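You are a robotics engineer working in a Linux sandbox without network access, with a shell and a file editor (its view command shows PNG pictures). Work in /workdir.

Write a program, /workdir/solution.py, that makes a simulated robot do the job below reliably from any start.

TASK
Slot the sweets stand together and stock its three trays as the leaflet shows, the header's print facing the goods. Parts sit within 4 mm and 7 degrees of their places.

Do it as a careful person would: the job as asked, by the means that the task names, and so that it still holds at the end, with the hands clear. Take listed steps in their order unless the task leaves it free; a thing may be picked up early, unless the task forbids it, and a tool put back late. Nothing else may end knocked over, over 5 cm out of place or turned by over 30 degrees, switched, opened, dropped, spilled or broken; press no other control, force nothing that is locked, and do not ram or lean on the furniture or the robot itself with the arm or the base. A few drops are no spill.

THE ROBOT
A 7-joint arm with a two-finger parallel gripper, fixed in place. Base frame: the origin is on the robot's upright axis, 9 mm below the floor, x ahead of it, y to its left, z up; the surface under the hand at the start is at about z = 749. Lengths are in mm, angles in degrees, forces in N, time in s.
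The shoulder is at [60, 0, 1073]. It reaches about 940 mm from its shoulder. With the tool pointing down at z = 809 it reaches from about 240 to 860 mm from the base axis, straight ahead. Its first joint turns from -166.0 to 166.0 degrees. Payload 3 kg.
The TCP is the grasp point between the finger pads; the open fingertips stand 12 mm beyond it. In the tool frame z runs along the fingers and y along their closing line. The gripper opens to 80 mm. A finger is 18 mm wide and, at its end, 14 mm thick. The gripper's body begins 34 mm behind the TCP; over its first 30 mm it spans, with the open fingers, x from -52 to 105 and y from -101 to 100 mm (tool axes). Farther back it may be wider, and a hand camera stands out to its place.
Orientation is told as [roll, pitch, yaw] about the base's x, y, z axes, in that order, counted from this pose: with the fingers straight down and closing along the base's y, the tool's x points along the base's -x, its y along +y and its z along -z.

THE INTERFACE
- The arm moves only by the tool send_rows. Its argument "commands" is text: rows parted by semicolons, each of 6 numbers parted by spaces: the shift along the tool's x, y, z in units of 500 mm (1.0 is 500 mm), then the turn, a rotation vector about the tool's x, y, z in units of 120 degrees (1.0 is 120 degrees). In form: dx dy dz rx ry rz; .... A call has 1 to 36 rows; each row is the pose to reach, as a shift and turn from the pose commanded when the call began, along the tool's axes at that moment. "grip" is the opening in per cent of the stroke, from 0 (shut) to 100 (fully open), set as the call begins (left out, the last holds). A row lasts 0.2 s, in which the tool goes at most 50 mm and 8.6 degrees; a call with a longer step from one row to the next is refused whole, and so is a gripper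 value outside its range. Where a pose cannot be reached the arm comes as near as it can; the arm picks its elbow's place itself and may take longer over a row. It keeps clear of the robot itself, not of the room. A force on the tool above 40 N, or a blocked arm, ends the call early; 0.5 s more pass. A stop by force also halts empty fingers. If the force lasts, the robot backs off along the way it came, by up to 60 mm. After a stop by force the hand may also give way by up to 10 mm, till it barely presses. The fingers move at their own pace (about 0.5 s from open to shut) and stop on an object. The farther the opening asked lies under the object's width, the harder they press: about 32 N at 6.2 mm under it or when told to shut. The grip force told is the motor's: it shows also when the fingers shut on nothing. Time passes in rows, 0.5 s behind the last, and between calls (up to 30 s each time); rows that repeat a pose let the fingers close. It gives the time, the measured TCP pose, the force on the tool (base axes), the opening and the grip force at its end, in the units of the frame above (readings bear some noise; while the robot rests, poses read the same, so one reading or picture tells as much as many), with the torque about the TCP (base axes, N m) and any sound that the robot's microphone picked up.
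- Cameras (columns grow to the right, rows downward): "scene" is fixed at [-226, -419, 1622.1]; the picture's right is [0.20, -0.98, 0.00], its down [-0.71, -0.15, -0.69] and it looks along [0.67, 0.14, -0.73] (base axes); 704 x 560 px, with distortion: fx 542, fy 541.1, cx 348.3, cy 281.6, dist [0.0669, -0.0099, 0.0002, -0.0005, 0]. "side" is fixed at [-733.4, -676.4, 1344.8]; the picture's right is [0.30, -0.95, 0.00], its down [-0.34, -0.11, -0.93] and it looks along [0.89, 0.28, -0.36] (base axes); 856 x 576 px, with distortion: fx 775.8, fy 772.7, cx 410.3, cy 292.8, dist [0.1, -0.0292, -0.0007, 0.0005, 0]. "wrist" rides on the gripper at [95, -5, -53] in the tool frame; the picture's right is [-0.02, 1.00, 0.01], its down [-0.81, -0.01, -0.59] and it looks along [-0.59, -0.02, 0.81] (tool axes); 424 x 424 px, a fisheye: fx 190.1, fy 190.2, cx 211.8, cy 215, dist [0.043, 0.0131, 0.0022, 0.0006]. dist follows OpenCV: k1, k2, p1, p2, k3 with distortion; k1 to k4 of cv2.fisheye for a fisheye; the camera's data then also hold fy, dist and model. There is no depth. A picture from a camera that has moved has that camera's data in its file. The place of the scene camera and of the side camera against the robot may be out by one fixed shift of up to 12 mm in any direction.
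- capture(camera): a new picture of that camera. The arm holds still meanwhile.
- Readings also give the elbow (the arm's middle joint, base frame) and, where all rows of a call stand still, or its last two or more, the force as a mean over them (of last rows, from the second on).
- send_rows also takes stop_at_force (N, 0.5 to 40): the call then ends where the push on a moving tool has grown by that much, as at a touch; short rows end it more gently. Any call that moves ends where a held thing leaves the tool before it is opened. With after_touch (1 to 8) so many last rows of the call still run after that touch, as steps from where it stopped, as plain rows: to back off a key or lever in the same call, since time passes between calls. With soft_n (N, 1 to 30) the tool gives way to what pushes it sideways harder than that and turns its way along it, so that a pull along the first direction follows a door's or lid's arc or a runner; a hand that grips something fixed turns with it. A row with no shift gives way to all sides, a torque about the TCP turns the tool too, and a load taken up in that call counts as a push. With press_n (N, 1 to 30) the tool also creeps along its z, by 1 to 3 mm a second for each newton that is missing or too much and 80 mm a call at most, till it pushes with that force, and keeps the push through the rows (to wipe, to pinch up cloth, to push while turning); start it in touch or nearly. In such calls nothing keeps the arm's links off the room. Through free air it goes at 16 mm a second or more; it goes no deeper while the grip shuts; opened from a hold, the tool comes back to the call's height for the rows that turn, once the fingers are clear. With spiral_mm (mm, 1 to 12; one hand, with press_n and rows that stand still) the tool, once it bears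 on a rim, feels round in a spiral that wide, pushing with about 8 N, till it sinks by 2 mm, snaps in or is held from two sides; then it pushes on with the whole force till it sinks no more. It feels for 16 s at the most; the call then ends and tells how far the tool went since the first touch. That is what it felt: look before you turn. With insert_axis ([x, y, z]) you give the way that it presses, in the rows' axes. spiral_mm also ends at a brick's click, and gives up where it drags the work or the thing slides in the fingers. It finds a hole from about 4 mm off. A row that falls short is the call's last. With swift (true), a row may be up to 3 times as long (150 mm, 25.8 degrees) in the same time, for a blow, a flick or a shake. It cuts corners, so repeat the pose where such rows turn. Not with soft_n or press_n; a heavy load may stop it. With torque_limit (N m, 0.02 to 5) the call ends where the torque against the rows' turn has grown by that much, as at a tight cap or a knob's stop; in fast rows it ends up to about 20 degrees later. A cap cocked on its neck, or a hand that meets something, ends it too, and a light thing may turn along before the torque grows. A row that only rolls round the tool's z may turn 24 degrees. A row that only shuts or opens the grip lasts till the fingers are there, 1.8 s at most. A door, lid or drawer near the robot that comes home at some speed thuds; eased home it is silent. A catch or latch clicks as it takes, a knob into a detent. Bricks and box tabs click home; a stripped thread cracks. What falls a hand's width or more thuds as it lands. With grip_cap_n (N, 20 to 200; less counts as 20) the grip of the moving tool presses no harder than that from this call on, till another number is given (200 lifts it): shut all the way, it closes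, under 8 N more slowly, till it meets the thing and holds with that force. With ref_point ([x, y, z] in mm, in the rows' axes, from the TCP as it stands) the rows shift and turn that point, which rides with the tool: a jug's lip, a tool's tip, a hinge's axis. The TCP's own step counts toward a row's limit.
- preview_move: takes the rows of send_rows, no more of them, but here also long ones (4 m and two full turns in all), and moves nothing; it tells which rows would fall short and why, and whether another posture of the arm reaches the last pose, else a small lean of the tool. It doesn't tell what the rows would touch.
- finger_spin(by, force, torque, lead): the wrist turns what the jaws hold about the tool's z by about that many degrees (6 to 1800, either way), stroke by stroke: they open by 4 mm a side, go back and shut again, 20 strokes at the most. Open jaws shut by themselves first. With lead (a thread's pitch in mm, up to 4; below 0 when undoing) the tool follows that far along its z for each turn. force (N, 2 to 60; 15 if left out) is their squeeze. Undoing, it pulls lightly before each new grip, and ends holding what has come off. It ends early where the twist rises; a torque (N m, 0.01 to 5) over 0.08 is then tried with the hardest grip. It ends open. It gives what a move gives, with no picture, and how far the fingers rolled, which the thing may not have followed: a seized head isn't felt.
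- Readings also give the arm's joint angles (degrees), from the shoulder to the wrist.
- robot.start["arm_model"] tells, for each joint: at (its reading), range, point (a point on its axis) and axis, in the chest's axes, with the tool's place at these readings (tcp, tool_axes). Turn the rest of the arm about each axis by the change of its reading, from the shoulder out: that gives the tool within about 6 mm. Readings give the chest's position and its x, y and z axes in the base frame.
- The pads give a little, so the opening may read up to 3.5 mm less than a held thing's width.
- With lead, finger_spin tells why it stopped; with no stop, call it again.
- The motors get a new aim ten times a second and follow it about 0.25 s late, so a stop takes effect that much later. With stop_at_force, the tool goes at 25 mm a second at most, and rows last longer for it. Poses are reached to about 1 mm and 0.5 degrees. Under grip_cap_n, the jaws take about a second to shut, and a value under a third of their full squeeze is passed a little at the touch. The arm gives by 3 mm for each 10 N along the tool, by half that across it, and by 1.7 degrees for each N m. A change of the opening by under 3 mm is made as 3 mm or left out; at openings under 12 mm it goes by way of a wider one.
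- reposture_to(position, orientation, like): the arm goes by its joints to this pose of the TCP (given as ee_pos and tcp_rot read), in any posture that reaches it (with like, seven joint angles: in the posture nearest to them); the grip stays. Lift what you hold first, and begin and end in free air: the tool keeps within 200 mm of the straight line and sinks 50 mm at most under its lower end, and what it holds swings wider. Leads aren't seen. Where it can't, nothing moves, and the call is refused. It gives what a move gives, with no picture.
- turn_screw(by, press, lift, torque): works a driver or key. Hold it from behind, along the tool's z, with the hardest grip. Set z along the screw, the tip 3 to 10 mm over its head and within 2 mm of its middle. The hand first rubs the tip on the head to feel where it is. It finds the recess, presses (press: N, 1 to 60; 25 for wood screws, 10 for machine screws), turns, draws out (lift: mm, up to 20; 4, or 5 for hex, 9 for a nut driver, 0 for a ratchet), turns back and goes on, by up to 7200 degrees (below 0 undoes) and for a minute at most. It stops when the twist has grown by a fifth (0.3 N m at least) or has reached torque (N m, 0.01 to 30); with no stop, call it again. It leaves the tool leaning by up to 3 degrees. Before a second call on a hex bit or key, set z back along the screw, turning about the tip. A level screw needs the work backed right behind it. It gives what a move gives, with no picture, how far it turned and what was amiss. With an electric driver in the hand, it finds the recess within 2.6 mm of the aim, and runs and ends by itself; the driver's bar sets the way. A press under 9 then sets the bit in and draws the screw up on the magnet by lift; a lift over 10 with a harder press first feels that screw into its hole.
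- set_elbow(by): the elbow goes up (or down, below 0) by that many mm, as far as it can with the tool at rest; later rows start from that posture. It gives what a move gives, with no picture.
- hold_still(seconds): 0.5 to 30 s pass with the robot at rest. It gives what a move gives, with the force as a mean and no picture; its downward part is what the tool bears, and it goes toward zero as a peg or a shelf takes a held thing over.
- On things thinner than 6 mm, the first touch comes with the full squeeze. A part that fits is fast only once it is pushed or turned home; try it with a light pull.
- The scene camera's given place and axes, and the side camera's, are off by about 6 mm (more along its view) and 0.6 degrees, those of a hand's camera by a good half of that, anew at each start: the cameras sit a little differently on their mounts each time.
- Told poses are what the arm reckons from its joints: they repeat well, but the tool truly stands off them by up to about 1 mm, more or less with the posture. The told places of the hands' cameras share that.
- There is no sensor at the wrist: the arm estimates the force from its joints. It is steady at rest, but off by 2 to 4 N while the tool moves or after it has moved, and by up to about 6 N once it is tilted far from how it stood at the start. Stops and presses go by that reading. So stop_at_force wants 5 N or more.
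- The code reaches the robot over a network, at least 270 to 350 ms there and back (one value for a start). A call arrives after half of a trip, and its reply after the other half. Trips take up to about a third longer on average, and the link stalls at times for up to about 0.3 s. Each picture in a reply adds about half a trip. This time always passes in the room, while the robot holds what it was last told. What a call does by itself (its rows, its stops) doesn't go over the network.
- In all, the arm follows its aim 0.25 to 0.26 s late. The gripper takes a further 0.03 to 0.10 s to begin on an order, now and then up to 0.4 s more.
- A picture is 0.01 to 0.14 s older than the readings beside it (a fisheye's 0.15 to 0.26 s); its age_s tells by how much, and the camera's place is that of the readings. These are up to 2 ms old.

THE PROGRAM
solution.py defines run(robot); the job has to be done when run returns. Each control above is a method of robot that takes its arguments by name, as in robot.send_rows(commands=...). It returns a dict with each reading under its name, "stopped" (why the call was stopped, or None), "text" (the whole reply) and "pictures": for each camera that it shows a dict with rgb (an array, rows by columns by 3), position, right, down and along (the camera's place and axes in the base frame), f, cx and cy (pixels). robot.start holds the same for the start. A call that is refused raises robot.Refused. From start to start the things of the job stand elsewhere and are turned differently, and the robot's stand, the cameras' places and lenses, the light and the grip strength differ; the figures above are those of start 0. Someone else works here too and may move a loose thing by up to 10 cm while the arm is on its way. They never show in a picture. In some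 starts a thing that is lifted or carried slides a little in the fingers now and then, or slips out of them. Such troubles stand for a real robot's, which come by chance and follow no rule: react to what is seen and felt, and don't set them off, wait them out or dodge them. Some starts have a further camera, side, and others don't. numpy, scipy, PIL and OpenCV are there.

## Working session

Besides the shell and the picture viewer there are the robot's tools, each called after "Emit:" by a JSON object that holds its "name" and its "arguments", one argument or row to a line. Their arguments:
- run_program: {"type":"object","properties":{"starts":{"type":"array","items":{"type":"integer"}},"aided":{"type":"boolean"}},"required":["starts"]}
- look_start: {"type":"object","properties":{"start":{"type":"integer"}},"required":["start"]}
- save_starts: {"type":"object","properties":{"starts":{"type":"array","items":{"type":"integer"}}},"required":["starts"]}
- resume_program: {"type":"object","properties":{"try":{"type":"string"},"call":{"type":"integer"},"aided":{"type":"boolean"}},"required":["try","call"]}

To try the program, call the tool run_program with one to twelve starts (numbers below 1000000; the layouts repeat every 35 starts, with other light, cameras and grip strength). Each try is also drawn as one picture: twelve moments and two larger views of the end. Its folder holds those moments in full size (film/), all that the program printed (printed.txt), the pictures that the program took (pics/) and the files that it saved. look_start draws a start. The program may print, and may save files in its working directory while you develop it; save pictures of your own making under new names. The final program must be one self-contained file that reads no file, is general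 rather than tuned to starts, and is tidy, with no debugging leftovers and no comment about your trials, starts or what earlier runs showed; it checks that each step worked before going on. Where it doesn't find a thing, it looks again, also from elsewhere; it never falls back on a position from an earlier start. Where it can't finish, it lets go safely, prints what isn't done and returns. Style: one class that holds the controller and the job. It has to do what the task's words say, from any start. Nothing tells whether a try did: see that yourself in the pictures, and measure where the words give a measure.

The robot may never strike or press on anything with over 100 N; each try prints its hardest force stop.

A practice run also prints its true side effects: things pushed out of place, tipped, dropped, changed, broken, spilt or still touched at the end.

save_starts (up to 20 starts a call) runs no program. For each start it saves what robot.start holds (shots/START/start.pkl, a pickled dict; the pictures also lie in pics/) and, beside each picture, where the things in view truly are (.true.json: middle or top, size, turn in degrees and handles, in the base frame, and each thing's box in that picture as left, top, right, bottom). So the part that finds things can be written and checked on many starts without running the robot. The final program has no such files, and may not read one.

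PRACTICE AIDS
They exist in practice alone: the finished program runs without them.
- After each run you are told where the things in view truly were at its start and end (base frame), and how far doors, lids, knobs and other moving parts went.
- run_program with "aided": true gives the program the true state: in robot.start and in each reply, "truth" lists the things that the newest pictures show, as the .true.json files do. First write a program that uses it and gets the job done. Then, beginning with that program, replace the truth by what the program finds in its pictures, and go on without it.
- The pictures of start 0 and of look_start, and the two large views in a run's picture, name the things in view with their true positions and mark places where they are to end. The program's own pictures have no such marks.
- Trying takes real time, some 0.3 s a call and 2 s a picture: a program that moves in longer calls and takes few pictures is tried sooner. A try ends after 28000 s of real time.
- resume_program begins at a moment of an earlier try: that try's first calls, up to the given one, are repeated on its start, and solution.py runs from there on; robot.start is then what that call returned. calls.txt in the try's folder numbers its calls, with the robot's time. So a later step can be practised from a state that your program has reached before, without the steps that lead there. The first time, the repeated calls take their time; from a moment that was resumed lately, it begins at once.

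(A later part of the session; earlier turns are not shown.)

```bash
cd /workdir && cat src/a_head.py src/b_optics.py
```

```text
"""Slots the sweets stand together and stocks it as its leaflet shows.

Every part has an edge model. The models are found in the hand camera's pictures and fitted to
them, which also gives the table's height, the kit's size and the error of the camera's mount.
Lengths are in mm and angles in degrees; a pose is a 4 x 4 matrix in the robot's base frame.
"""
import contextlib
import functools
import itertools
from collections import Counter

import cv2
import numpy as np
from numpy.linalg import inv, norm
from scipy.ndimage import distance_transform_edt
from scipy.optimize import linear_sum_assignment
from scipy.spatial import Delaunay, cKDTree
from scipy.spatial.transform import Rotation

X, Y, Z = np.eye(3)


class Record:
    """Named values."""

    def __init__(self, **values):
        self.__dict__.update(values)


# ------------------------------------------------------------------------------------ geometry

def shift(x=0.0, y=0.0, z=0.0):
    pose = np.eye(4)
    pose[:3, 3] = x, y, z
    return pose


def turn(vector):
    """The pose that turns about a rotation vector."""
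    pose = np.eye(4)
    pose[:3, :3] = cv2.Rodrigues(np.radians(np.asarray(vector, float)))[0]
    return pose


def about(pose, change):
    """A change that is given in a pose's frame, told in the base frame."""
    return pose @ change @ inv(pose)


def motion(six):
    """The pose of a shift and a rotation vector."""
    return shift(*six[:3]) @ turn(six[3:])


def amount(pose):
    """The shift and the rotation vector of a pose."""
    return np.r_[pose[:3, 3], Rotation.from_matrix(pose[:3, :3]).as_rotvec(degrees=True)]


def carried(pose, points):
    return np.asarray(points, float) @ pose[:3, :3].T + pose[:3, 3]


def heading(vector):
    return np.degrees(np.arctan2(vector[1], vector[0]))


def wrapped(angle, period=360):
    return (angle + period / 2) % period - period / 2


def tilt(up):
    """The rotation vector of the least turn that takes the upright to a direction."""
    axis = np.array([-up[1], up[0], 0])
    return axis * np.degrees(np.arctan2(norm(axis), up[2])) / (norm(axis) + 1e-12)


def upright(pose):
    return pose[2, 2] > 0.9


def levelled(pose):
    """The pose itself if it is upright, else a level one in its place with x the way it has fallen."""
    return pose if upright(pose) else shift(*pose[:3, 3]) @ turn(heading(pose[:3, 2]) * Z)


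def arch(heights):
    """Heights that rise a step early, sink a step late and do not dip in between."""
    padded = np.pad(heights, 1, "edge")
    heights = np.maximum.reduce([padded[:-2], heights, padded[2:]])
    return np.minimum(np.maximum.accumulate(heights), np.maximum.accumulate(heights[::-1])[::-1])


def block(x, y, depth, width, low, high):
    """The lowest and the highest corner of an upright block round (x, y)."""
    return [[x - depth / 2, y - width / 2, low], [x + depth / 2, y + width / 2, high]]


def box_corners(boxes):
    return boxes[:, list(itertools.product((0, 1), repeat=3)), [0, 1, 2]]


def depth_in(boxes, points):
    """How deep each point lies in the nearest of the boxes; below 0 outside them."""
    over = np.maximum(boxes[:, 0] - points[:, None], points[:, None] - boxes[:, 1])
    return -(norm(np.maximum(over, 0), axis=2) + np.minimum(over.max(2), 0)).min(1)


def blocked(boxes, points, eye):
    """Which points the boxes hide from the eye."""
    rays = eye - points
    slope = 1 / np.where(abs(rays) < 1e-9, 1e-9, rays)
    hidden = np.zeros(len(points), bool)
    for low, high in boxes:
        a, b = (low + 0.05 - points) * slope, (high - 0.05 - points) * slope
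        hidden |= np.minimum(a, b).max(1).clip(0) < np.maximum(a, b).min(1).clip(None, 1)
    return hidden


def skin(boxes, step):
    """Points all over the faces of the boxes."""
    points = []
    for low, high in boxes:
        lines = [np.linspace(a, b, int((b - a) / step) + 2) for a, b in zip(low, high)]
        grid = np.stack(np.meshgrid(*lines), -1).reshape(-1, 3)
        points.append(grid[((grid == low) | (grid == high)).any(1)])
    return np.vstack(points)


def directions(step):
    """Unit vectors that point all ways."""
    points = skin(np.array([block(0, 0, 2, 2, -1, 1)]), step)
    return points / norm(points, axis=1)[:, None]


def patch(x, y, depth, width, height):
    """Points all over a level rectangle."""
    return np.unique(skin(np.array([block(x, y, depth, width, height, height)]), 5), axis=0)


def shape(solids, cuts=(), rings=(), least=1):
    """The model of a body of blocks: points along its edges (at least so many on each), their
    directions, and its bulk."""
    blocks = np.array(list(solids) + list(cuts), float)
    lines = [np.unique(blocks[:, :, k].round(3)) for k in range(3)]
    middles = np.stack(np.meshgrid(*[(g[1:] + g[:-1]) / 2 for g in lines], indexing="ij"), -1)
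    filled = np.zeros(middles.shape[:3], bool)
    for number, (low, high) in enumerate(blocks):
        filled[((middles > low) & (middles < high)).all(-1)] = number < len(solids)

    points, ways = [], []
    for k, (a, b) in enumerate([(1, 2), (0, 2), (0, 1)]):
        cells = np.moveaxis(np.pad(filled, 1).astype(int), k, 2)
        runs = np.diff((np.diff(np.diff(cells, axis=0), axis=1) != 0).astype(int), axis=2)
        for (i, j, first), (_, _, last) in zip(np.argwhere(runs > 0), np.argwhere(runs < 0)):
            low, high = lines[k][first] + 1.5, lines[k][last] - 1.5
            count = max(least, int((high - low) / 2))
            edge = np.zeros((count, 3))
            edge[:, a], edge[:, b] = lines[a][i], lines[b][j]
            edge[:, k] = low + (np.arange(count) + 0.5) / count * (high - low)
            points.append(edge)
            ways.append(np.tile(np.eye(3)[k], (count, 1)))
    angles = np.linspace(0, 2 * np.pi, 48, endpoint=False)[:, None]
    for *centre, radius in rings:
        points.append(centre + radius * (np.cos(angles) * X + np.sin(angles) * Y))
        ways.append(np.cos(angles) * Y - np.sin(angles) * X)

    boxes, left = [], filled.copy()
    while left.any():
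        low = np.argwhere(left)[0]
        high = low + 1
        for step in np.eye(3, dtype=int):
            while ((high + step <= filled.shape).all()
                   and filled[tuple(map(slice, low, high + step))].all()):
                high += step
        left[tuple(map(slice, low, high))] = False
        boxes.append([[g[i] for g, i in zip(lines, corner)] for corner in (low, high)])
    return Record(points=np.vstack(points), ways=np.vstack(ways), boxes=np.array(boxes),
                  size=np.array([g[-1] - g[0] for g in lines]), round=False)


def tube_shape(diameter, height):
    solids = [block(0, 0, diameter * np.cos(a), diameter * np.sin(a), 0, height)
              for a in np.radians([15, 30, 45, 60, 75])]
    model = shape(solids, rings=[(0, 0, z, diameter / 2) for z in (0, height)])
    return Record(points=model.points[-96:], ways=model.ways[-96:], boxes=np.array(solids),
                  size=np.array([diameter, diameter, height], float), round=True)


def tray_shape(pockets=(), rings=()):
    """The model of a tray. In its bulk, round pockets count as square ones."""
    solids = [block(0, 0, 48, 231, 0, 21), block(0, 0, 48, 270, 0, 5)]
    cuts = [block(0, y, 25.4, 7.4, 0, 5) for y in SIDES] + list(pockets)
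    model = shape(solids, cuts, rings)
    model.boxes = shape(solids, cuts + [block(x, y, 1.7 * r, 1.7 * r, POCKET_FLOOR, z) for x, y, z, r in rings]).boxes
    return model


@functools.lru_cache
def falls(model):
    """The ways in which goods or a board can lie on the table: their pose there and what they look like."""
    boxes = [block(0, 0, *model.size[:2], 0, model.size[2])] if model.round else model.boxes
    poses = [shift(-model.size[2] / 2, 0, model.size[abs(yaw) // 90] / 2) @ turn(90 * Y) @ turn(yaw * Z)
             for yaw in ((0,) if model.round else (90, -90) if model is BOARD else (0, 90))]
    return [(pose, shape(np.sort(carried(pose, boxes), axis=1))) for pose in poses]


def new_part(name, pose, seat=None):
    """A thing in the room. seat is its pose on the base, once it has been put there."""
    return Record(name=name, shape=SHAPES[name], pose=pose, seat=seat)


def set_poses(parts, poses):
    for part, pose in zip(parts, poses):
        part.pose = pose


# ------------------------------------------------------------------------------------- the kit
# Sizes are those of the kit's drawing; the real kit is this times a factor that is measured.
# A part's origin is the middle of its underside; on the stand, x runs to the back, y to the left.

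SIDES = (122, -122)
SLOT_FLOOR = 4
POST = 77
POCKET_FLOOR = 5
RACK_FLOOR = 5
RACK_PITCH = 35
FIVE, FOUR = (90, 45, 0, -45, -90), (84, 28, -28, -84)

BASE = shape([block(0, 0, 200, 280, 0, 18)],
             [block(0, y, 181.2, 6.6, SLOT_FLOOR, 18) for y in SIDES])
BOARD = shape([block(0, 0, 180, 6, 0, 26), block(25, 0, 130, 6, 0, 56),
               block(51, 0, 78, 6, 0, 86), block(POST, 0, 26, 6, 0, 180),
               block(-66, 0, 24, 6, 0, 40), block(-14, 0, 24, 6, 0, 70),
               block(38, 0, 24, 6, 0, 100)], [block(POST, 0, 4.8, 6, 155, 180)], least=8)
HEADER = shape([block(0, 0, 4, 270, 0, 100)], [block(0, y, 4, 7, 0, 25) for y in SIDES], least=16)
RACK = shape([block(0, 0, 100, 200, 0, 23.3)], [block(x, 0, 7, 182, RACK_FLOOR, 23.3) for x in (0, -RACK_PITCH)])
SMALL_PACK = shape([block(0, 0, 21.1, 39.1, 0, 60.2)])
LARGE_PACK = shape([block(0, 0, 31, 50, 0, 75.3)])
TUBE = tube_shape(34.2, 76)

SHEET_HEIGHT, SHEET_WIDTH, SHEET_SLOPE = 320, 452, 60
SHEET_SIZES = np.array([0.88, 0.96])
PANEL, PANEL_SCALE = np.array([50, -139, 0]), 0.365
LEAFLET = shape([block(SHEET_HEIGHT / 2, 0, SHEET_HEIGHT, SHEET_WIDTH, -0.2, 0),
                 block(*PANEL[:2], *PANEL_SCALE * BASE.size[:2], 0, 0.1)])
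LEAFLET.boxes = np.array([block(x, 0, 8, SHEET_WIDTH, -0.2, 0) for x in range(4, SHEET_HEIGHT, 8)])

TIERS = [
    Record(tray="white tray", x=-66, z=26, pockets=FIVE, between=47.7, goods=SMALL_PACK,
           shape=tray_shape([block(0, y, 24.3, 42.3, POCKET_FLOOR, 21) for y in FIVE]),
           stock=["mint pack"] * 2 + ["lemon pack"] + ["cherry pack"] * 2),
    Record(tray="black tray", x=-14, z=56, pockets=FIVE, between=59, goods=TUBE,
           shape=tray_shape(rings=[(0, y, 21, 18) for y in FIVE]),
           stock=["hazelnut tube"] * 2 + ["peanut tube"] * 2 + ["raisin tube"]),
    Record(tray="brown tray", x=38, z=86, pockets=FOUR, between=58.8, goods=LARGE_PACK,
           shape=tray_shape([block(0, y, 34.3, 53.2, POCKET_FLOOR, 21) for y in FOUR]),
           stock=["rose pack"] * 2 + ["pistachio pack"] * 2)]

TRAYS = [tier.tray for tier in TIERS]
GOODS = [name for tier in TIERS for name in tier.stock]
LOOSE = TRAYS + GOODS
BOARDS = ["side board"] * 2
SLOTTED = BOARDS + ["header"]
SHAPES = {"base": BASE, "side board": BOARD, "header": HEADER, "rack": RACK, "leaflet": LEAFLET,
          **{tier.tray: tier.shape for tier in TIERS},
          **{name: tier.goods for tier in TIERS for name in tier.stock}}
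BEARERS = {BOARD: BASE, HEADER: BOARD, **{tier.shape: BOARD for tier in TIERS},
           **{tier.goods: tier.shape for tier in TIERS}}

COLOURS = {"mint pack": (85, 176, 168), "lemon pack": (230, 220, 60), "cherry pack": (200, 52, 64),
           "hazelnut tube": (215, 112, 52), "peanut tube": (52, 78, 145),
           "raisin tube": (102, 67, 120), "rose pack": (225, 189, 194),
           "pistachio pack": (192, 204, 155), "white tray": (210, 205, 195),
           "black tray": (62, 61, 63), "brown tray": (112, 80, 60), "base": (205, 165, 108),
           "wood": (130, 95, 55), "paper": (185, 178, 170), "print": (100, 36, 46),
           "table": (65, 90, 110)}
# The share of its height at which the print on goods is least like their own colour.
MARKS = {name: 0.66 if name in ("cherry pack", "rose pack", "pistachio pack") else 0.2 for name in GOODS}


# ------------------------------------------------------------------------------------ the robot

FINGERS_DOWN = np.diag([-1.0, 1, -1, 1])
TIP = 12
STROKE = 80
CAMERA = np.array([90, 0, -52])
SIGHT = np.array([-0.3, 0, 0.954])
ROW_UNITS = np.array([500] * 3 + [120] * 3)
TURN_STEP = 0.5

UPPER_ARM, FOREARM, WRIST_OFFSET, HAND_LENGTH = 326.6, 392.8, 88, 207
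FOREARM_KINK, FOREARM_BULGE = 12, 55
SPAN = (232, 710)
LEAST_BEND = -25
BEARING = 102
MID_TWIST, EASY_TWIST, TWIST = 45, 150, 184
LINK = np.array([80 * way for way in directions(0.25) if way[2] <= 0])

RIG = (4, 4, 5, 0.4, 0.4, 0.4, 0.04, 15)
ON_TABLE = (3, 3, 0, 0, 0, 2)
NEAR, WIDE = (5, 3, 2, 2), (10, 8, 6, 4, 3, 2, 2)
HOVER = 45
GOODS_HEIGHT, STAND_HEIGHT = 70, 225
ROOM = 1300
TRAVEL_MARGIN = 18
HOPELESS = 1000


def told_pose(reading):
    pose = shift(*reading["ee_pos"])
    pose[:3, :3] = Rotation.from_euler("xyz", reading["tcp_rot"], degrees=True).as_matrix()
    return pose @ FINGERS_DOWN


def camera_pose(lens):
    pose = shift(*lens["position"])
    pose[:3, :3] = Rotation.from_matrix(np.column_stack([lens["right"], lens["down"], lens["along"]])).as_matrix()
    return pose


def hand_boxes(opening):
    """The bulk of the hand in the tool's frame; the fingers come first."""
    fingers = [block(0, side * (opening / 2 + middle), width, thick, low, high)
               for side in (1, -1)
               for middle, width, thick, low, high in [(7, 18, 14, -8, TIP), (11, 20, 18, -20, -8),
                                                       (15, 21, 24, -34, -20)]]
    return np.array(fingers + [
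        block(0, 0, 40, 204, -50, -34), block(0, 0, 54, 204, -105, -50),
        block(0, 0, 100, 190, -230, -105), block(-38, 0, 36, 42, -86, -45),
        block(90, 0, 40, 42, -88, -47), block(50, 0, 50, 20, -100, -68)])


@functools.lru_cache
def hand_skin(opening):
    """Points on the hand and on the camera's line of sight to what it holds. Along the hand's edges
    they lie so close that the thin header cannot pass between them."""
    boxes = hand_boxes(opening)
    return np.vstack([skin(boxes[:6], 4), skin(np.delete(boxes[6:], 2, 0), 6), skin(boxes[8:9], 15),
                      *[shape([box]).points[::2] for box in boxes[6:]], np.linspace(CAMERA, [20, 0, -10], 20)])


def hold(place, yaw, lean, width, cost, sink=0.0, forward=0.0):
    """A way to hold a part: where on it, the hand's turn and lean there, and what is between the fingers."""
    return Record(place=place, width=width, cost=cost,
                  pose=turn(yaw * Z) @ shift(forward, 0, -sink) @ turn(lean * Y) @ FINGERS_DOWN)


def usable(model, holds):
    """Those of the holds in which the part is clear of the hand's body and well clear of its camera."""
    def gaps(way):
        points = carried(inv(shift(*way.place) @ way.pose), skin(model.boxes, 8))
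        return -depth_in(hand_boxes(0)[6:], points).max(), norm(points - CAMERA, axis=1).min()

    return [way for way in holds if np.greater(gaps(way), (4, 22)).all()]


def reach_of_tips(lean):
    """How far under the TCP the fingertips of a leaning hand come."""
    return TIP * np.cos(np.radians(lean)) + 9 * abs(np.sin(np.radians(lean)))


def goods_holds(model):
    """Holds by the top; the bite is how far down the fingers come."""
    return [hold(model.size * Z, yaw, lean, model.size[1 - yaw // 90], 150 / bite - 5 + abs(lean) / 10,
                 bite - reach_of_tips(lean), lean / 7 * (abs(lean) > 40))
            for bite in (28, 20, 16, 12, 9.5) for lean in (0, -8, 8, -16, 16, -25, 25, -35, 35, -46)
            for yaw in ((0,) if model.round else (0, 90)) if bite > 6 + abs(lean) / 5]


def lying_holds(model):
    """Holds from above for goods that have fallen over."""
    holds = []
    for (pose, body), yaw, lean in itertools.product(falls(model), range(0, 360, 90), (0, -16, 16, -32, 32, -50, 50)):
        way = hold(model.size * Z / 2, yaw, lean, body.size[0 if yaw % 180 else 1],
                   15 + yaw % 180 / 15 + abs(lean) / 10,
                   min(24 - body.size[2] / 2, body.size[2] / 2 - 4) - reach_of_tips(lean))
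        way.pose = turn(-amount(pose)[3:]) @ way.pose
        holds.append(way)
    return holds


def tray_holds(tier):
    """Holds across a tray, and with the fingers in two of its pockets."""
    return [hold((0, y, 0), 90, lean, 48, abs(y) / 10 + abs(lean) / 10, -15 - abs(lean) / 10)
            for y in (0, 25, -25, 50, -50) for lean in range(-30, 31, 10)] + [
            hold((0, y, 21), 0, lean, tier.between, 6 + abs(y) / 10 + abs(lean) / 5)
            for y in tier.pockets[1:-1] for lean in (0, -8, 8)]


def board_holds():
    """Holds by the faces of the highest tab and of the post, across the post, and with only the
    fingertips across it, for a board that lies flat."""
    return [hold((x, 0, z), 0, lean, 6, (z - 84) * 0.7 - lean / 10)
            for x, lean in [(20, -20), (23, -26), (27, -26), (30, -32), (32, -39), (32, -46)]
            for z in (84, 88, 92, 94)] + [
            hold((POST, 0, 172), yaw, lean, 6, 8 + yaw / 20 + abs(lean) / 10)
            for yaw in (0, 180) for lean in (-40, -20, 0, 20)] + [
            hold((POST, 0, 170), yaw, lean, 26, 12 + abs(lean) / 10)
            for yaw in (90, -90) for lean in range(-45, 46, 15)] + [
            hold((POST, 0, z), yaw, lean, 26, z / 4, forward=np.sign(lean) * (reach_of_tips(90 - abs(lean)) - 1.5))
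            for z in (125, 165) for yaw in (90, -90) for lean in (45, -45, 54, -54, 90, -90)]


def header_holds():
    """Holds by the top edge; the best ones show the camera the far end."""
    return [hold((0, y * side, 91), 90 * side, lean, 4, (y / 30) ** 2 - y / 20 + abs(lean) / 6)
            for side in (1, -1) for y in range(-90, 91, 30) for lean in (-30, -20, -12, 0, 10, 20, 26)]


def gate(point, rim, depth, slack, nudges, sway=()):
    """A point of a part that has to get by depth past a rim, which lies so high over the point's
    place. It may be off by slack along x and y. The way in is searched with one nudge aside for
    each try, and with the shifts of sway on the way down."""
    return Record(point=np.array(point), rim=rim, depth=depth, slack=np.array(slack), nudges=nudges, sway=sway)


SPIRAL = np.array([np.sqrt(k) * np.array([np.cos(2.4 * k), np.sin(2.4 * k)]) for k in (0, *range(20))])
CROSS = np.array([(0, 0), (0, 1), (0, -1), (1, 0), (-1, 0)])
SWAY = [(x, y, z) for z in (-2, -3.3, -4.6) for x, y in [(0, 0), (2, 0), (-2, 0), (0, 0), (0, 2), (0, -2), (0, 0)]]

# twins: the turns after which a part is as good as before.
# tip: how a long part is tipped, so that it passes its gates one at a time.
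# drop: how far it may slide into its seat by itself where there is no room for the fingers.
# play, rest: how loosely it sits in its seat, and where it is picked up.
# askew: how it slants when one side has caught on the rim.
# doubt: how much better a picture has to fit before it counts as having slid in the fingers.
HANDLING = {
    BOARD: Record(
        twins=[0], tip=0 * X, drop=0, squeeze=200, doubt=0.12, play=(0.5, 0.2, 0.05, 1.2, 0.02, 0.1),
        rest=(1, 0.5, 0, 1.5, 0, 0.5), gates=[gate((0, 0, 0), 14, 7.5, (1.2, 0.4), SPIRAL * (0.4, 0.7))], askew=4 * Y,
        holds=usable(BOARD, board_holds())),
    HEADER: Record(
        twins=[0], tip=-2 * X, drop=0, squeeze=200, doubt=0.05, play=(0.5, 4, 0.05, 0.02, 0.5, 0.2),
        gates=[gate((0, y, 0), 50, 5.5, (0.3, 0.6), SPIRAL * (0, 1)) for y in SIDES] + [
               gate((0, y, 25), 25, 5.5, (0.3, 0.6), CROSS * (0.7, 1.2), SWAY) for y in SIDES], askew=6 * X,
        rest=(0.5, 0.5, 0, 0, 3, 0.5), holds=usable(HEADER, header_holds())),
    **{tier.shape: Record(
        twins=[0, 180], tip=-2 * X, drop=0, squeeze=200, doubt=0.05, play=(0.5, 1.5, 0.05, 0.02, 0.1, 0.2),
        gates=[gate((0, y, 0), 14, 5.5, (0.6, 0.5), SPIRAL[:10] * pitch)
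               for y, pitch in zip(SIDES, [(0.5, 0.8), (0.8, 0.5)])], askew=3.3 * X,
        rest=(1, 1, 0, 0, 0, 1), holds=usable(tier.shape, tray_holds(tier))) for tier in TIERS},
    **{tier.goods: Record(
        twins=range(0, 360, 10 if tier.goods.round else 180), tip=0 * X, drop=11.5, squeeze=20, doubt=0.12,
        play=(0.5, 0.5, 0.05, 0.2, 0.2, 0.5), gates=[gate((0, 0, 0), 16, 4.5, (0.5, 0.5), SPIRAL * 0.8)], askew=4 * Y,
        rest=(1, 1, 0, 0, 0, 1), holds=goods_holds(tier.goods) + lying_holds(tier.goods)) for tier in TIERS}}
PRESSES = [hold((0, 0, 0), yaw, lean, 0, abs(lean) / 3 + abs(wrapped(yaw, 180)) / 60, -reach_of_tips(lean))
           for yaw in range(0, 360, 15) for lean in range(-60, 61, 12)]


def project(lens, points):
    """Pixels of points that are given in the camera's frame. Far outside the picture, the lens's
    polynomial would fold back into it, so it is held constant there."""
    x, y, z = np.moveaxis(points, -1, 0)
    k = lens.get("dist", np.zeros(5))
    if lens.get("model") == "fisheye":
        r = np.hypot(x, y) + 1e-9
        angle = np.arctan2(r, z)
        gain = angle * np.polyval([k[3], k[2], k[1], k[0], 1], (angle ** 2).clip(0, 2)) / r
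        u, v = x * gain, y * gain
    else:
        a, b = x / z.clip(1), y / z.clip(1)
        r2 = (a * a + b * b).clip(0, 2)
        gain = np.polyval([k[4], k[1], k[0], 1], r2)
        u = a * gain + 2 * k[2] * a * b + k[3] * (r2 + 2 * a * a)
        v = b * gain + 2 * k[3] * a * b + k[2] * (r2 + 2 * b * b)
    return np.stack([lens["f"] * u + lens["cx"], lens.get("fy", lens["f"]) * v + lens["cy"]], -1)


def sample(image, pixels, how=cv2.INTER_LINEAR):
    return cv2.remap(image, pixels.astype(np.float32), None, how)


def tint(rgb):
    """Colours as two figures for hue and saturation and a lesser one for brightness."""
    r, g, b = np.moveaxis(np.asarray(rgb, np.float32), -1, 0)
    value = np.maximum(np.maximum(r, g), b) + 6
    return np.stack([(r - (g + b) / 2) / value, 0.87 * (g - b) / value, 0.35 * np.log(value)], -1)


def likeness(tints, colour):
    return np.exp(-0.5 * ((tints - tint(colour)) ** 2).sum(-1) / 0.2 ** 2)


def top_face(model):
    """Points on the faces of a model that lie at its very top."""
    points = skin(model.boxes, 2.5)
    points = points[points[:, 2] > model.size[2] - 0.1]
    return points[(abs(points[:, :2]) < model.size[:2] / 2 - 1).all(1)]
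```

```bash
cd /workdir && sed -n 420,640p src/f_handle.py
```

```text
                return True
        return False

    def draw_out(self, part):
        """Draws fallen goods that the hand cannot get round toward the open, with its fingertips on them."""
        points = carried(self.sized(part.pose), skin(part.shape.boxes, 6))
        top = shift(*points.mean(0)[:2], points[:, 2].max()) @ turn(heading(part.pose[:3, 2]) * Z)
        reliefs = [self.relief(margin, part) for margin in (1, 3, 7)]
        draws, end = [], part.shape.size[2] / 3
        for pose, angle in itertools.product(self.presses(reliefs, [top @ shift(x) for x in (0, end, -end)])[:24:3],
                                             range(0, 360, 20)):
            for length in range(10, 300, 10):
                way = shift(*length * (top @ turn(angle * Z))[:3, 0])
                if (self.overlap(reliefs[0], carried(way, points)) > 8 and length > 10
                        or self.access(reliefs[:1], way @ pose, 0, [12])[0] == np.inf
                        or self.area.find_simplex((way @ top)[:2, 3]) < 0):
                    break
                rolling = part.shape.round * abs(np.sin(np.radians(angle)))
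                draws += [(length * (0.1 + rolling), pose, way)] * (length > 20)
        if draws:
            room = self.room(np.array([(way @ top)[:2, 3] for *_, way in draws]), part).clip(None, 60)
            _, pose, way = draws[np.argmax(room - [cost for cost, *_ in draws])]
            print("   out", self.stance(pose).round(), way[:2, 3].round(), room.max().round())
            self.set_fingers(0)
            self.travel(shift(z=20) @ pose)
            self.slide(shift(z=-2) @ pose, step=2, stop_at_force=12)
            self.slide(way @ shift(z=-1.5) @ pose, step=5, stop_at_force=20)
            self.slide(shift(z=HOVER) @ self.tool, step=8)
            self.parts.remove(part)
            self.take_stock(self.tool[:3, 3])
        return bool(draws)

    def effort(self, group, change):
        """What it would cost to put up the stand if the rack were moved."""
        known, total = self.parts, 0
        moved = [new_part(part.name, change @ part.pose) for part in group]
        self.parts = [part for part in known if part not in group] + moved
        for name, seat in self.open_frame():
            plans = [] if name in LOOSE or total > HOPELESS else self.plans(name, seat)
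            total += 0 if name in LOOSE else plans[0].cost if plans else HOPELESS
            self.parts.remove(plans[0].part if plans else self.spare(name)[0])
            self.parts.append(new_part(name, self.base.pose @ seat, seat))
        self.parts = known
        return total

    def draw_rack(self):
        """Draws the rack by one of its parts, if a part in it is hard to reach. It stays near its home,
        the place where it would stand without this."""
        group, home = self.group_of(self.rack), self.rack.pose @ self.rack_home
        centre = shift(*home[:3, 3])
        inward = heading(self.shoulder - centre[:3, 3])
        plans = [plan for part in group[1:] if (plan := self.plan(part, part.pose))]
        bound, best = self.effort(group, np.eye(4)) - 22, None
        print("   effort", round(bound + 22))
        for (pull, aside), angle in itertools.product(
                [(0, 0), (20, 0), (38, 0), (38, 45), (38, -45)], (0, -11, 11, -22, 22)):
            change = (shift(*pull * turn((inward + aside) * Z)[:3, 0]) @ about(centre, turn(angle * Z))
                      @ home @ inv(self.rack.pose))
            cost = pull / 8 + abs(angle) / 4
            if plans and cost + 20 < bound and not any(
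                    self.clash(new_part(part.name, change @ part.pose), other, -8)
                    for part in group for other in self.parts if other not in group):
                cost += self.effort(group, change)
                if cost < bound:
                    bound, best = cost, change
        if best is not None:
            print("   draw", amount(inv(centre) @ best @ centre).round(), round(bound))
            plan = min(plans, key=lambda plan: plan.cost)
            self.pick(plan)
            poses = [best @ part.pose for part in group]
            self.feel(shift(z=2) @ best @ self.tool)
            self.release(plan.opening)
            set_poses(group, poses)
            self.rack_home = inv(self.rack.pose) @ home
            self.take_stock(self.rack.pose[:3, 3])
        return best is not None

    # --------------------------------------------------------------------------------- the job

    def list_steps(self):
        """The leaflet's steps; each has the names and seats of the parts that it adds."""
        self.steps = [[("side board", self.offset(0, y, SLOT_FLOOR)) for y in SIDES[::-1]]]
        self.steps += [[(tier.tray, self.offset(tier.x, 0, SLOT_FLOOR + tier.z))] for tier in TIERS]
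        self.steps += [[("header", self.offset(POST, 0, SLOT_FLOOR + 130))]]
        self.steps += [[(name, self.offset(tier.x, y, SLOT_FLOOR + tier.z + POCKET_FLOOR))
                        for name, y in zip(stock, tier.pockets)] for tier, stock in zip(TIERS, self.stock)]

    def open_steps(self):
        steps = [[(name, seat) for name, seat in step if not any(part.seat is seat for part in self.parts)]
                 for step in self.steps]
        return [step for step in steps if step]

    def open_frame(self):
        """The open seats of the stand's own parts."""
        return [(name, seat) for step in self.open_steps() for name, seat in step if name not in GOODS]

    def spare(self, name):
        return [part for part in self.parts if part.name == name and part.seat is None]

    def plans(self, name, seat):
        """The ways to fill a seat, the best first. No other goods may lie over it."""
        over = new_part(name, shift(z=20) @ self.base.pose @ seat)
        covering = {part for other in set(GOODS) for part in self.spare(other) if self.clash(part, over, 2)}
        plans = [plan for part in self.spare(name)
                 if covering <= {part} and (plan := self.plan(part, self.base.pose @ seat))]
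        return sorted(plans, key=lambda plan: plan.cost)

    def clear_surroundings(self):
        """Moves those goods away that would be behind the header, or else hard to get at, once the stand is up."""
        coming = [new_part(name, self.base.pose @ seat) for name, seat in self.open_frame()]
        for part in [part for part in self.parts if coming and part.name in GOODS]:
            if part not in self.moved_aside and norm((part.pose - self.base.pose)[:2, 3]) < 400:
                known, self.parts = self.parts, [self.leaflet, *self.stand(), *coming]
                plan = self.plan(part, part.pose)
                self.parts = known
                if plan is None or plan.cost > 26 or self.distance(part.pose[:2, 3], coming[-1:], behind=True) < 55:
                    self.move_aside(part)

    def add_part(self, step):
        """Puts in one of the parts of a step, or makes it possible to. Goods that have fallen onto
        the stand are taken off first."""
        if any(self.move_aside(part) for name in set(GOODS) for part in self.spare(name)
               if self.centre(part)[2] > self.table + 50 and not upright(part.pose)):
            return
        for name, seat in step:
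            for plan in self.plans(name, seat)[:1]:
                plan.seat = seat
                self.pick(plan)
                self.insert(plan)
                return
        for name, seat in step:
            if any(self.move_aside(part, self.base.pose @ seat) for part in self.spare(name)
                   if name != "header" and part not in self.group_of(self.rack)):
                return
        if step[0][0] not in LOOSE and self.draw_rack():
            return
        wanted = [part for name, _ in step for part in self.spare(name)]
        beside = [(norm((part.pose - other.pose)[:2, 3]) - other.shape.size[1] / 2, part)
                  for other in wanted for name in set(LOOSE) for part in self.spare(name)
                  if part not in wanted + self.moved_aside[-3:]]
        if not (any(far < 130 and self.move_aside(part) for far, part in sorted(beside, key=lambda one: one[0]))
                or any(self.draw_out(part) for part in wanted
                       if not upright(part.pose) and part.pose[2, 3] < self.table + 40)):
            raise Setback(f"cannot get hold of the {step[0][0]}")

    def recover(self):
        """Finds things again after a setback, and puts down what the hand still holds. A tray is
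        put down first, as it is in the camera's way."""
        place, part = self.tool[:3, 3], self.held
        self.lift()
        if self.holds_tray():
            self.put_back()
        self.take_stock(place)
        if self.held and self.task.seat is None:
            self.set_down(self.task)
        elif part and part.name in SLOTTED:
            self.insert(self.task)
        elif part:
            self.put_back()
            self.inspect()
            self.straighten()

    def put_back(self):
        """Puts what the hand holds back where it was. Trays and goods that did not stand on the
        table go to a free spot."""
        if self.held:
            plan = self.task
            plan.goal, plan.twin, plan.release, plan.rise = plan.start, np.eye(4), plan.opening, 0
            if self.held.name in LOOSE and plan.start[2, 3] > self.table + 3:
                reliefs = [self.relief(1, self.held)]
                plan.goal = min((spot @ turn(a * Z) for spot in self.free_spots(self.held) for a in (0, 180)),
                                key=lambda spot: self.access(reliefs, spot @ plan.hold, plan.width, [10]))
            self.set_down(plan)

    def advance(self):
        """Does the next piece of the job."""
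        if not self.steps:
            self.survey()
        if self.missing(SLOTTED):
            raise Setback("cannot find the " + " and the ".join(self.missing(SLOTTED)))
        if len(self.group_of(self.rack)) == 4:
            self.draw_rack()
        self.clear_surroundings()
        self.add_part(self.open_steps()[:self.passed_over + 1][-1])

    def build(self):
        """Goes on till all is in its place. When many tries in a row have brought nothing, it passes
        on to the next tray's goods, or gives up if the stand itself is not done."""
        most, tries, work = 0, 0, self.advance
        while (self.open_steps() or not self.steps) and tries < 10:
            try:
                work()
                work = self.advance
            except (Setback, self.robot.Refused) as setback:
                print(f"Setback: {setback}")
                work = self.recover if self.steps else self.advance
            most, tries = (len(self.stand()), 0) if len(self.stand()) > most else (most, tries + 1)
            if tries == 10 and len(self.open_steps()) > self.passed_over + 1 and not self.open_frame():
                self.passed_over, tries = self.passed_over + 1, 0

    def leave(self):
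        """Empties the hand and takes it clear of the work."""
        for work in (self.lift, self.put_back, lambda: self.held and self.release(self.task.opening),
                     lambda: self.travel(self.rest_pose())):
            with contextlib.suppress(Setback, self.robot.Refused):
                work()

    def run(self):
        try:
            self.build()
        finally:
            self.leave()
            left = [name for step in self.open_steps() for name, _ in step] if self.steps else ["everything"]
            print("Not done: " + ", ".join(left) if left else "The stand is built and stocked.")


def run(robot):
    SweetsStand(robot).run()
```

```bash
cd /workdir && cat src/d_move.py; cat t2.py; echo ------; cat t3.py; echo ------; cat t4.py; echo -----; cat t1.py
```

```text
    # ---------------------------------------------------------------------------------- moving

    def stance(self, pose):
        """A tool pose as the arm sees it: radius, bearing, height, two leans and the twist."""
        way = pose[:3, 3] - self.shoulder
        local = turn(-heading(way) * Z) @ pose @ FINGERS_DOWN
        lean = tilt(local[:3, 2])
        twist = wrapped(heading((turn(-lean) @ local)[:3, 0]) - MID_TWIST) + MID_TWIST
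        return np.array([norm(way[:2]), heading(way), way[2], lean[0], lean[1], twist])

    def present_stance(self):
        """The tool's stance, with the twist counted the way round that the wrist has gone."""
        stance = self.stance(self.tool)
        stance[5] -= 360 * round((stance[5] + self.reading["joint angles"][6]) / 360)
        return stance

    def posed(self, stance):
        radius, bearing, height, sideways, inward, twist = stance
        return (shift(*self.shoulder) @ turn(bearing * Z) @ shift(radius, 0, height)
                @ turn([sideways, inward, 0]) @ turn(twist * Z) @ FINGERS_DOWN)

    def arm(self, pose):
        """Where the top of the hand, the wrist and the elbow are at a tool pose."""
        top = carried(pose, -HAND_LENGTH * Z)
        across = np.cross(pose[:3, 2], np.cross(pose[:3, 2], top - self.shoulder))
        wrist = top + WRIST_OFFSET * across / norm(across)
        way = wrist - self.shoulder
        span = norm(way)
        bend = np.arccos(np.clip((UPPER_ARM ** 2 + span ** 2 - FOREARM ** 2) / (2 * UPPER_ARM * span), -1, 1))
        up = Z - way * way[2] / span ** 2
        return top, wrist, self.shoulder + UPPER_ARM * (np.cos(bend) * way / span + np.sin(bend) * up / norm(up))

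    def strain(self, pose):
        """A cost that grows as a tool pose nears the arm's limits, and is endless beyond them."""
        _, wrist, elbow = self.arm(pose)
        _, bearing, _, sideways, inward, twist = self.stance(pose)
        span = norm(wrist - self.shoulder)
        ahead, _, up = carried(turn(-bearing * Z), wrist - elbow)
        bend = np.degrees(np.arctan2(ahead, -up)) - FOREARM_KINK + inward
        swing = np.degrees(np.arctan2(abs(sideways), max(abs(bend), 12)))
        wound = swing + abs(twist - MID_TWIST)
        slack = min(SPAN[1] - span, span - SPAN[0], bend - LEAST_BEND - 0.6 * abs(sideways),
                    TWIST - max(0, span - 600) / 6 - wound)
        if slack <= 0:
            return np.inf
        return 25 / (slack + 5) + swing / 15 + abs(twist) / 200 + max(0, wound - EASY_TWIST) / 4 + 6 * (bend < 5)

    def within_reach(self, stance):
        """The stance, moved in or out as far as it takes for the arm to span it."""
        stance = np.array(stance, float)
        for _ in range(3):
            span = norm(self.arm(self.posed(stance))[1] - self.shoulder)
            stance[0] += np.clip(span, *SPAN) - span
        return stance

    def relief(self, margin, without=None, floor=0):
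        """A map of how high things stand over the table, each of them widened by a margin."""
        columns = []
        for part in self.parts:
            if part is not without:
                corners = carried(self.sized(part.pose), box_corners(part.shape.boxes))
                columns += [corners.reshape(-1, 3)] if part.shape.round else list(corners)
        heights = np.zeros((2 * ROOM, 2 * ROOM), np.float32)
        for corners in sorted(columns, key=lambda corners: corners[:, 2].max()):
            outline = cv2.convexHull(((corners[:, :2] + ROOM) * 16).astype(np.int32))
            height = corners[:, 2].max() - self.table
            cv2.fillConvexPoly(heights, outline, height, shift=4)
            cv2.polylines(heights, [outline], True, height, 2 * margin - 1, shift=4)
        return Record(heights=heights, margin=margin, floor=floor)

    def overlap(self, relief, points):
        """How far the points have to rise to be clear of everything by the map's margin."""
        columns, rows = (points[:, :2] + ROOM + 0.5).astype(int).clip(0, 2 * ROOM - 1).T
        return (relief.heights[rows, columns].clip(relief.floor) - points[:, 2]).max() + self.table + relief.margin

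    def bulk(self, pose, opening):
        """Points on the hand and the forearm at a tool pose."""
        top, wrist, elbow = self.arm(pose)
        forearm, left = np.linspace(wrist, elbow, 9)[:5], np.cross(Z, wrist - self.shoulder)
        links = np.vstack([top, forearm, forearm + FOREARM_BULGE * left / norm(left)])
        return np.vstack([carried(pose, hand_skin(round(opening))), (links[:, None] + LINK).reshape(-1, 3)])

    def stepped(self, goal, point=(0, 0, 0), weights=np.eye(2), give=0.3):
        """The motors go by whole millimetres along the base's axes and by TURN_STEP about them.
        Gives the pose on that grid which takes a point of the tool nearest to where the goal has it."""
        angles = amount(goal @ inv(self.tool))[3:]
        options = []
        for turns in itertools.product((-1, 0, 1), repeat=3):
            turned = ((angles / TURN_STEP).round() + turns) * TURN_STEP
            pose = about(shift(*self.tool[:3, 3]), turn(turned)) @ self.tool
            way = carried(goal, point) - carried(pose, point)
            for steps in way.round() + list(itertools.product((-1, 0, 1), (-1, 0, 1), [0])):
                options.append((norm(np.r_[weights @ (steps - way)[:2], (turned - angles) / give]),
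                                shift(*steps) @ pose))
        return min(options, key=lambda option: option[0])[1]

    def note(self, reading):
        """Takes in what the robot tells after a move."""
        self.reading = reading
        self.note_tool(told_pose(reading))
        if self.held and (reading["width"] < 1.5 or "left the tool" in reading["text"]):
            part, self.held = self.held, None
            self.parts.remove(part)
            raise Setback(f"the {part.name} slipped out")

    def send(self, poses, **options):
        """Takes the tool through the poses. Tells whether it got to the end."""
        for first in range(0, len(poses), 30):
            rows = [amount(inv(self.tool) @ pose) / ROW_UNITS for pose in poses[first:first + 30]]
            self.note(self.robot.send_rows(
                commands="; ".join(" ".join(f"{v:.6f}" for v in row) for row in rows), **options))
            if self.reading["stopped"] or "out of reach" in self.reading["text"]:
                return False
        return True

    def slide(self, *goals, step=20, **options):
        """Takes the tool to the goals in straight lines."""
        poses = [self.tool]
        for goal in goals:
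            start = poses[-1]
            way = amount(inv(start) @ goal)
            count = int(max(norm(way[:3]) / step, norm(way[3:]) / min(step, 7.5))) + 1
            poses += [start @ motion(way * (k + 1) / count) for k in range(count)]
        return self.send(poses[1:] + poses[-1:], **options)

    def set_fingers(self, opening, **options):
        self.send([self.tool] * 5, grip=min(100.0, 100 * opening / STROKE), **options)

    def route(self, goal):
        """Poses straight up and over everything in the way, and those slowly down to a goal.
        It stays above the ceiling, the height of those things that may be anywhere."""
        relief = self.relief(TRAVEL_MARGIN, self.held, self.ceiling)
        load = np.zeros((0, 3))
        if self.held:
            load = carried(inv(self.tool) @ self.sized(self.held.pose), skin(self.held.shape.boxes, 8))
        start, end = self.present_stance(), self.stance(goal)
        way = end - start
        length = norm([way[0], np.radians(way[1]) * max(start[0], end[0]), way[2]])
        path = np.linspace(start, end, int(max(length / 30, (abs(way[1] + way[5]) + norm(way[3:5])) / 6)) + 2)
        for stance in path:
            for _ in range(2):
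                stance[:] = self.within_reach(stance)
                pose = self.posed(stance)
                points = np.vstack([self.bulk(pose, self.reading["width"]), carried(pose, load)])
                stance[2] += max(0, self.overlap(relief, points))
        path[:, 2] = arch(path[:, 2])
        rise, fall = [np.linspace(low, [*low[:2], high[2], *low[3:]], int(abs(high[2] - low[2]) / step) + 2)
                      for low, high, step in ((start, path[0], 40), (end, path[-1], 12))]
        over, down = [[self.posed(self.within_reach(stance)) for stance in stances]
                      for stances in ([*rise[1:-1], *path], fall[-2:0:-1])]
        return over, down + [goal]

    def travel(self, goal):
        """Takes the tool to a goal. The elbow drifts aside as the arm works, so it is set right at times."""
        if not self.held and abs(self.reading["joint angles"][2]) > 60:
            self.unwind()
        for _ in range(3):
            over, down = self.route(goal)
            if self.slide(*over, step=45):
                if norm(self.reading["elbow"] - self.arm(self.tool)[2]) > 90:
                    self.note(self.robot.set_elbow(by=150))
                if self.slide(*down, step=45):
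                    return
            if self.reading["stopped"]:
                break
            self.unwind()
        raise Setback("the arm did not get where it should")

    def rest_pose(self, twist=0.0):
        bearing = np.clip(self.stance(self.tool)[1], -90, 90)
        return self.posed([500, bearing, self.table + 480 - self.shoulder[2], 0, 0, twist])

    def unwind(self):
        """Gives the arm its plain posture back, high above the table. If the wrist is at its limits,
        the arm is raised from the shoulder."""
        stance = self.present_stance()
        over, down = self.route(self.rest_pose(stance[5] / 2))
        self.slide(*over, *down)
        if self.tool[2, 3] < self.table + 360:
            if self.reading["stopped"]:
                raise Setback("the arm is stuck")
            raised = about(shift(*self.shoulder) @ turn(stance[1] * Z), turn(-25 * Y)) @ self.tool
            self.reposture(raised, self.reading["joint angles"])
        self.reposture(self.rest_pose(), [stance[1], 0, 0, 105, 0, 75, 0])

    def reposture(self, pose, joints):
        angles = Rotation.from_matrix((pose @ FINGERS_DOWN)[:3, :3]).as_euler("xyz", degrees=True)
        self.note(self.robot.reposture_to(position=pose[:3, 3].tolist(), orientation=angles.tolist(),
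                                          like=[float(angle) for angle in joints]))

    def vantage(self, target, distance, twist=0.0, sideways=0.0, inward=0.0):
        """A free tool pose from which the hand's camera looks at a point."""
        pose = self.posed([0, heading(target - self.shoulder), 0, sideways, inward, twist])
        pose = shift(*target - carried(pose, CAMERA + distance * SIGHT)) @ pose
        relief = self.relief(2 * TRAVEL_MARGIN, self.held, self.ceiling)
        for _ in range(2):
            pose = self.posed(self.within_reach(self.stance(pose)))
            pose = shift(z=max(0, self.overlap(relief, self.bulk(pose, STROKE)))) @ pose
        return pose

    def look_from(self, pose):
        self.travel(pose)
        return self.look()
from ua import *
from t1 import pics
d='079_start307';M=pics(d);S=surveyed(d);ims=[]
V=lambda n,w=24:view(S,d,M[n],w)
S.parts=[p for p in S.parts if not(p.name in GOODS and norm((p.pose-S.base.pose)[:2,3])<260 and carried(inv(S.base.pose),p.pose[:3,3])[0]>0)]
G=S.group_of(S.rack);vs=[V(n) for n in (52,55,58)];print(S.follow(G,vs))
for p in G: S.refit([p],vs,ON_TABLE if p is S.rack else HANDLING[p.shape].rest)
B=G[3];v=V(103);print(S.fit_resting(B,[v],HANDLING[BOARD].rest),show(B.pose),'scale',S.scale)
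seat=S.steps[0][0][1];plan=S.plan(B,S.base.pose@seat);print('hold',show(plan.hold@FINGERS_DOWN),show(inv(B.pose)@v.tool@FINGERS_DOWN))
rel=lambda:amount(inv(S.base.pose@seat)@B.pose).round(1)
S.held,S.grip=B,inv(plan.hold)
for n in (109,112):
    v=V(n,5.7);B.pose=v.tool@S.grip;o=S.base.pose;S.fit_stand([v]);print('base',amount(inv(o)@S.base.pose).round(1))
    if n==109: ims.append(overlay(S,v,f=4,crop=(150,40,270,300),gain=1.3))
    S.sight_held(v);print(n,rel());ims.append(overlay(S,v,f=4,crop=(150,40,270,300),gain=1.3))
S.held=None
vs=[V(n,1) for n in (124,127,131,134,137)];o=S.base.pose;S.fit_stand(vs);print('base',amount(inv(o)@S.base.pose).round(1))
best=[]
for x in (0,10,20):
    B.pose=S.base.pose@seat@motion([x,0,10,0,-3,0]);best.append((S.fit([[B]],vs,(5,)*6,WIDE)[0],B.pose))
q,B.pose=max(best,key=lambda o:o[0]);print('after',q,rel())
v=V(141);print('141',S.fit([[S.base]],[v],ON_TABLE));ims.append(overlay(S,v,f=4,crop=(150,40,270,300),gain=1.3))
b=B.pose
for n in (145,166):
    v=V(n,5.7);B.pose=shift(z=25)@b;o=S.base.pose
    print(n,S.fit([[S.base]],[v],ON_TABLE),amount(inv(o)@S.base.pose).round(1),len(S.edges(v,S.base,S.parts)[0]),len(BASE.points)/6);S.base.pose=o
    print(n,S.fit([[S.base]],[v],(5,)*6,WIDE),amount(inv(o)@S.base.pose).round(1));S.base.pose=o
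save(ims,4)
------
from ua import *
from t1 import pics
d='079_start307';M=pics(d);S=surveyed(d);ims=[]
V=lambda n,w=24:view(S,d,M[n],w)
S.parts=[p for p in S.parts if not(p.name in GOODS and norm((p.pose-S.base.pose)[:2,3])<260 and carried(inv(S.base.pose),p.pose[:3,3])[0]>0)]
G=S.group_of(S.rack);vs=[V(n) for n in (52,55,58)];print(S.follow(G,vs))
for p in G: S.refit([p],vs,ON_TABLE if p is S.rack else HANDLING[p.shape].rest)
B=G[3];v=V(103);print(S.fit_resting(B,[v],HANDLING[BOARD].rest),show(B.pose),'scale',S.scale)
seat=S.steps[0][0][1];plan=S.plan(B,S.base.pose@seat);print('hold',show(plan.hold@FINGERS_DOWN),show(inv(B.pose)@v.tool@FINGERS_DOWN))
rel=lambda:amount(inv(S.base.pose@seat)@B.pose).round(1)
S.held,S.grip=B,inv(plan.hold)

open('s307a.pkl','wb').write(S.state())
for n in (109,112):
    v=V(n,5.7);g=B.pose=v.tool@S.grip;S.fit_stand([v])
    frame = shift(*S.tool[:3, 3]) @ turn((heading(S.tool[:3, 1]) - 90) * Z)
    print(n,'firm',S.fit([[B]],[v],(0.3, 0.25, 0.5, 0.1, 0.2, 0.1),(3,2,2),frame))
    for sag,a in [(0,a) for a in (0,2.5,-2.5,5,-5,8,-8,-11,-14,-17,-20,-24)]+[(z,0) for z in (5,10,15,20)]:
        B.pose=about(frame,shift(z=-sag)@turn(a*Y))@g
        q=S.fit([[B]],[v],(0, 0.25, 4, 0.1, 4, 0.1),WIDE,frame);r=amount(inv(frame)@B.pose@inv(g)@frame).round(1)[[0,2,4]]
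        B.pose=about(frame,shift(z=-sag)@turn(a*Y))@g
        q2=S.fit([[B]],[v],(4, 0.25, 4, 0.1, 4, 0.1),WIDE,frame)
        print('  ',sag,a,q.round(2),r,q2.round(2),amount(inv(frame)@B.pose@inv(g)@frame).round(1)[[0,2,4]])
------
from ua import *
from t1 import pics
d='079_start311';M=pics(d);S=surveyed(d)
V=lambda n,w=24:view(S,d,M[n],w)
G=S.group_of(S.rack);home=S.rack.pose;centre=shift(*home[:3,3]);inward=heading(S.shoulder-centre[:3,3])
print('home',show(home),'inward',inward,[(p.name,show(p.pose)) for p in S.parts if p.name in TRAYS+SLOTTED+['base']])
for (pull,aside),angle in itertools.product([(0,0),(20,0),(38,0),(38,45),(38,-45)],(0,-11,11,-22,22)):
    change=shift(*pull*turn((inward+aside)*Z)[:3,0])@about(centre,turn(angle*Z))
    cl={o.name for p in G for o in S.parts if o not in G and S.clash(new_part(p.name,change@p.pose),o,-8)}
    print(pull,aside,angle,cl or round(S.effort(G,change)),end='; ')
vs=[V(n) for n in (54,57,60)];print('\n',S.follow(G,vs))
for p in G: S.refit([p],vs,ON_TABLE if p is S.rack else HANDLING[p.shape].rest)
print('now',show(S.rack.pose),amount(turn(-inward*Z)@inv(centre)@S.rack.pose@inv(home)@centre@turn(inward*Z)).round(1),S.effort(G,np.eye(4)))
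S.rack_home=inv(S.rack.pose)@home
open('s311a.pkl','wb').write(S.state())
-----
import cv2,glob
from common import tile
def pics(d):
    C=[int(l.split()[0]) for l in open('runs/%s/calls.txt'%d) if 'capture' in l]
    P=sorted(int(f.split('/')[-1].split('_')[0]) for f in glob.glob('runs/'+d+'/pics/*_wrist.png'))[1:]
    assert len(C)==len(P);return dict(zip(C,P))
if __name__=='__main__':
  ims=[]
  for d,N in (('077_start297',(529,532)),('077_start294',(487,491,493,503,507,509,525,541,557,572))):
    M=pics(d)
    for n in N:
        im=cv2.imread('runs/%s/pics/%03d_wrist.png'%(d,M[n]))[20:350,40:384].copy();cv2.putText(im,d[-3:]+' %d'%n,(2,18),0,.7,(0,255,255),2);ims.append(im)
  cv2.imwrite('v/a.png',tile(ims,4))
```

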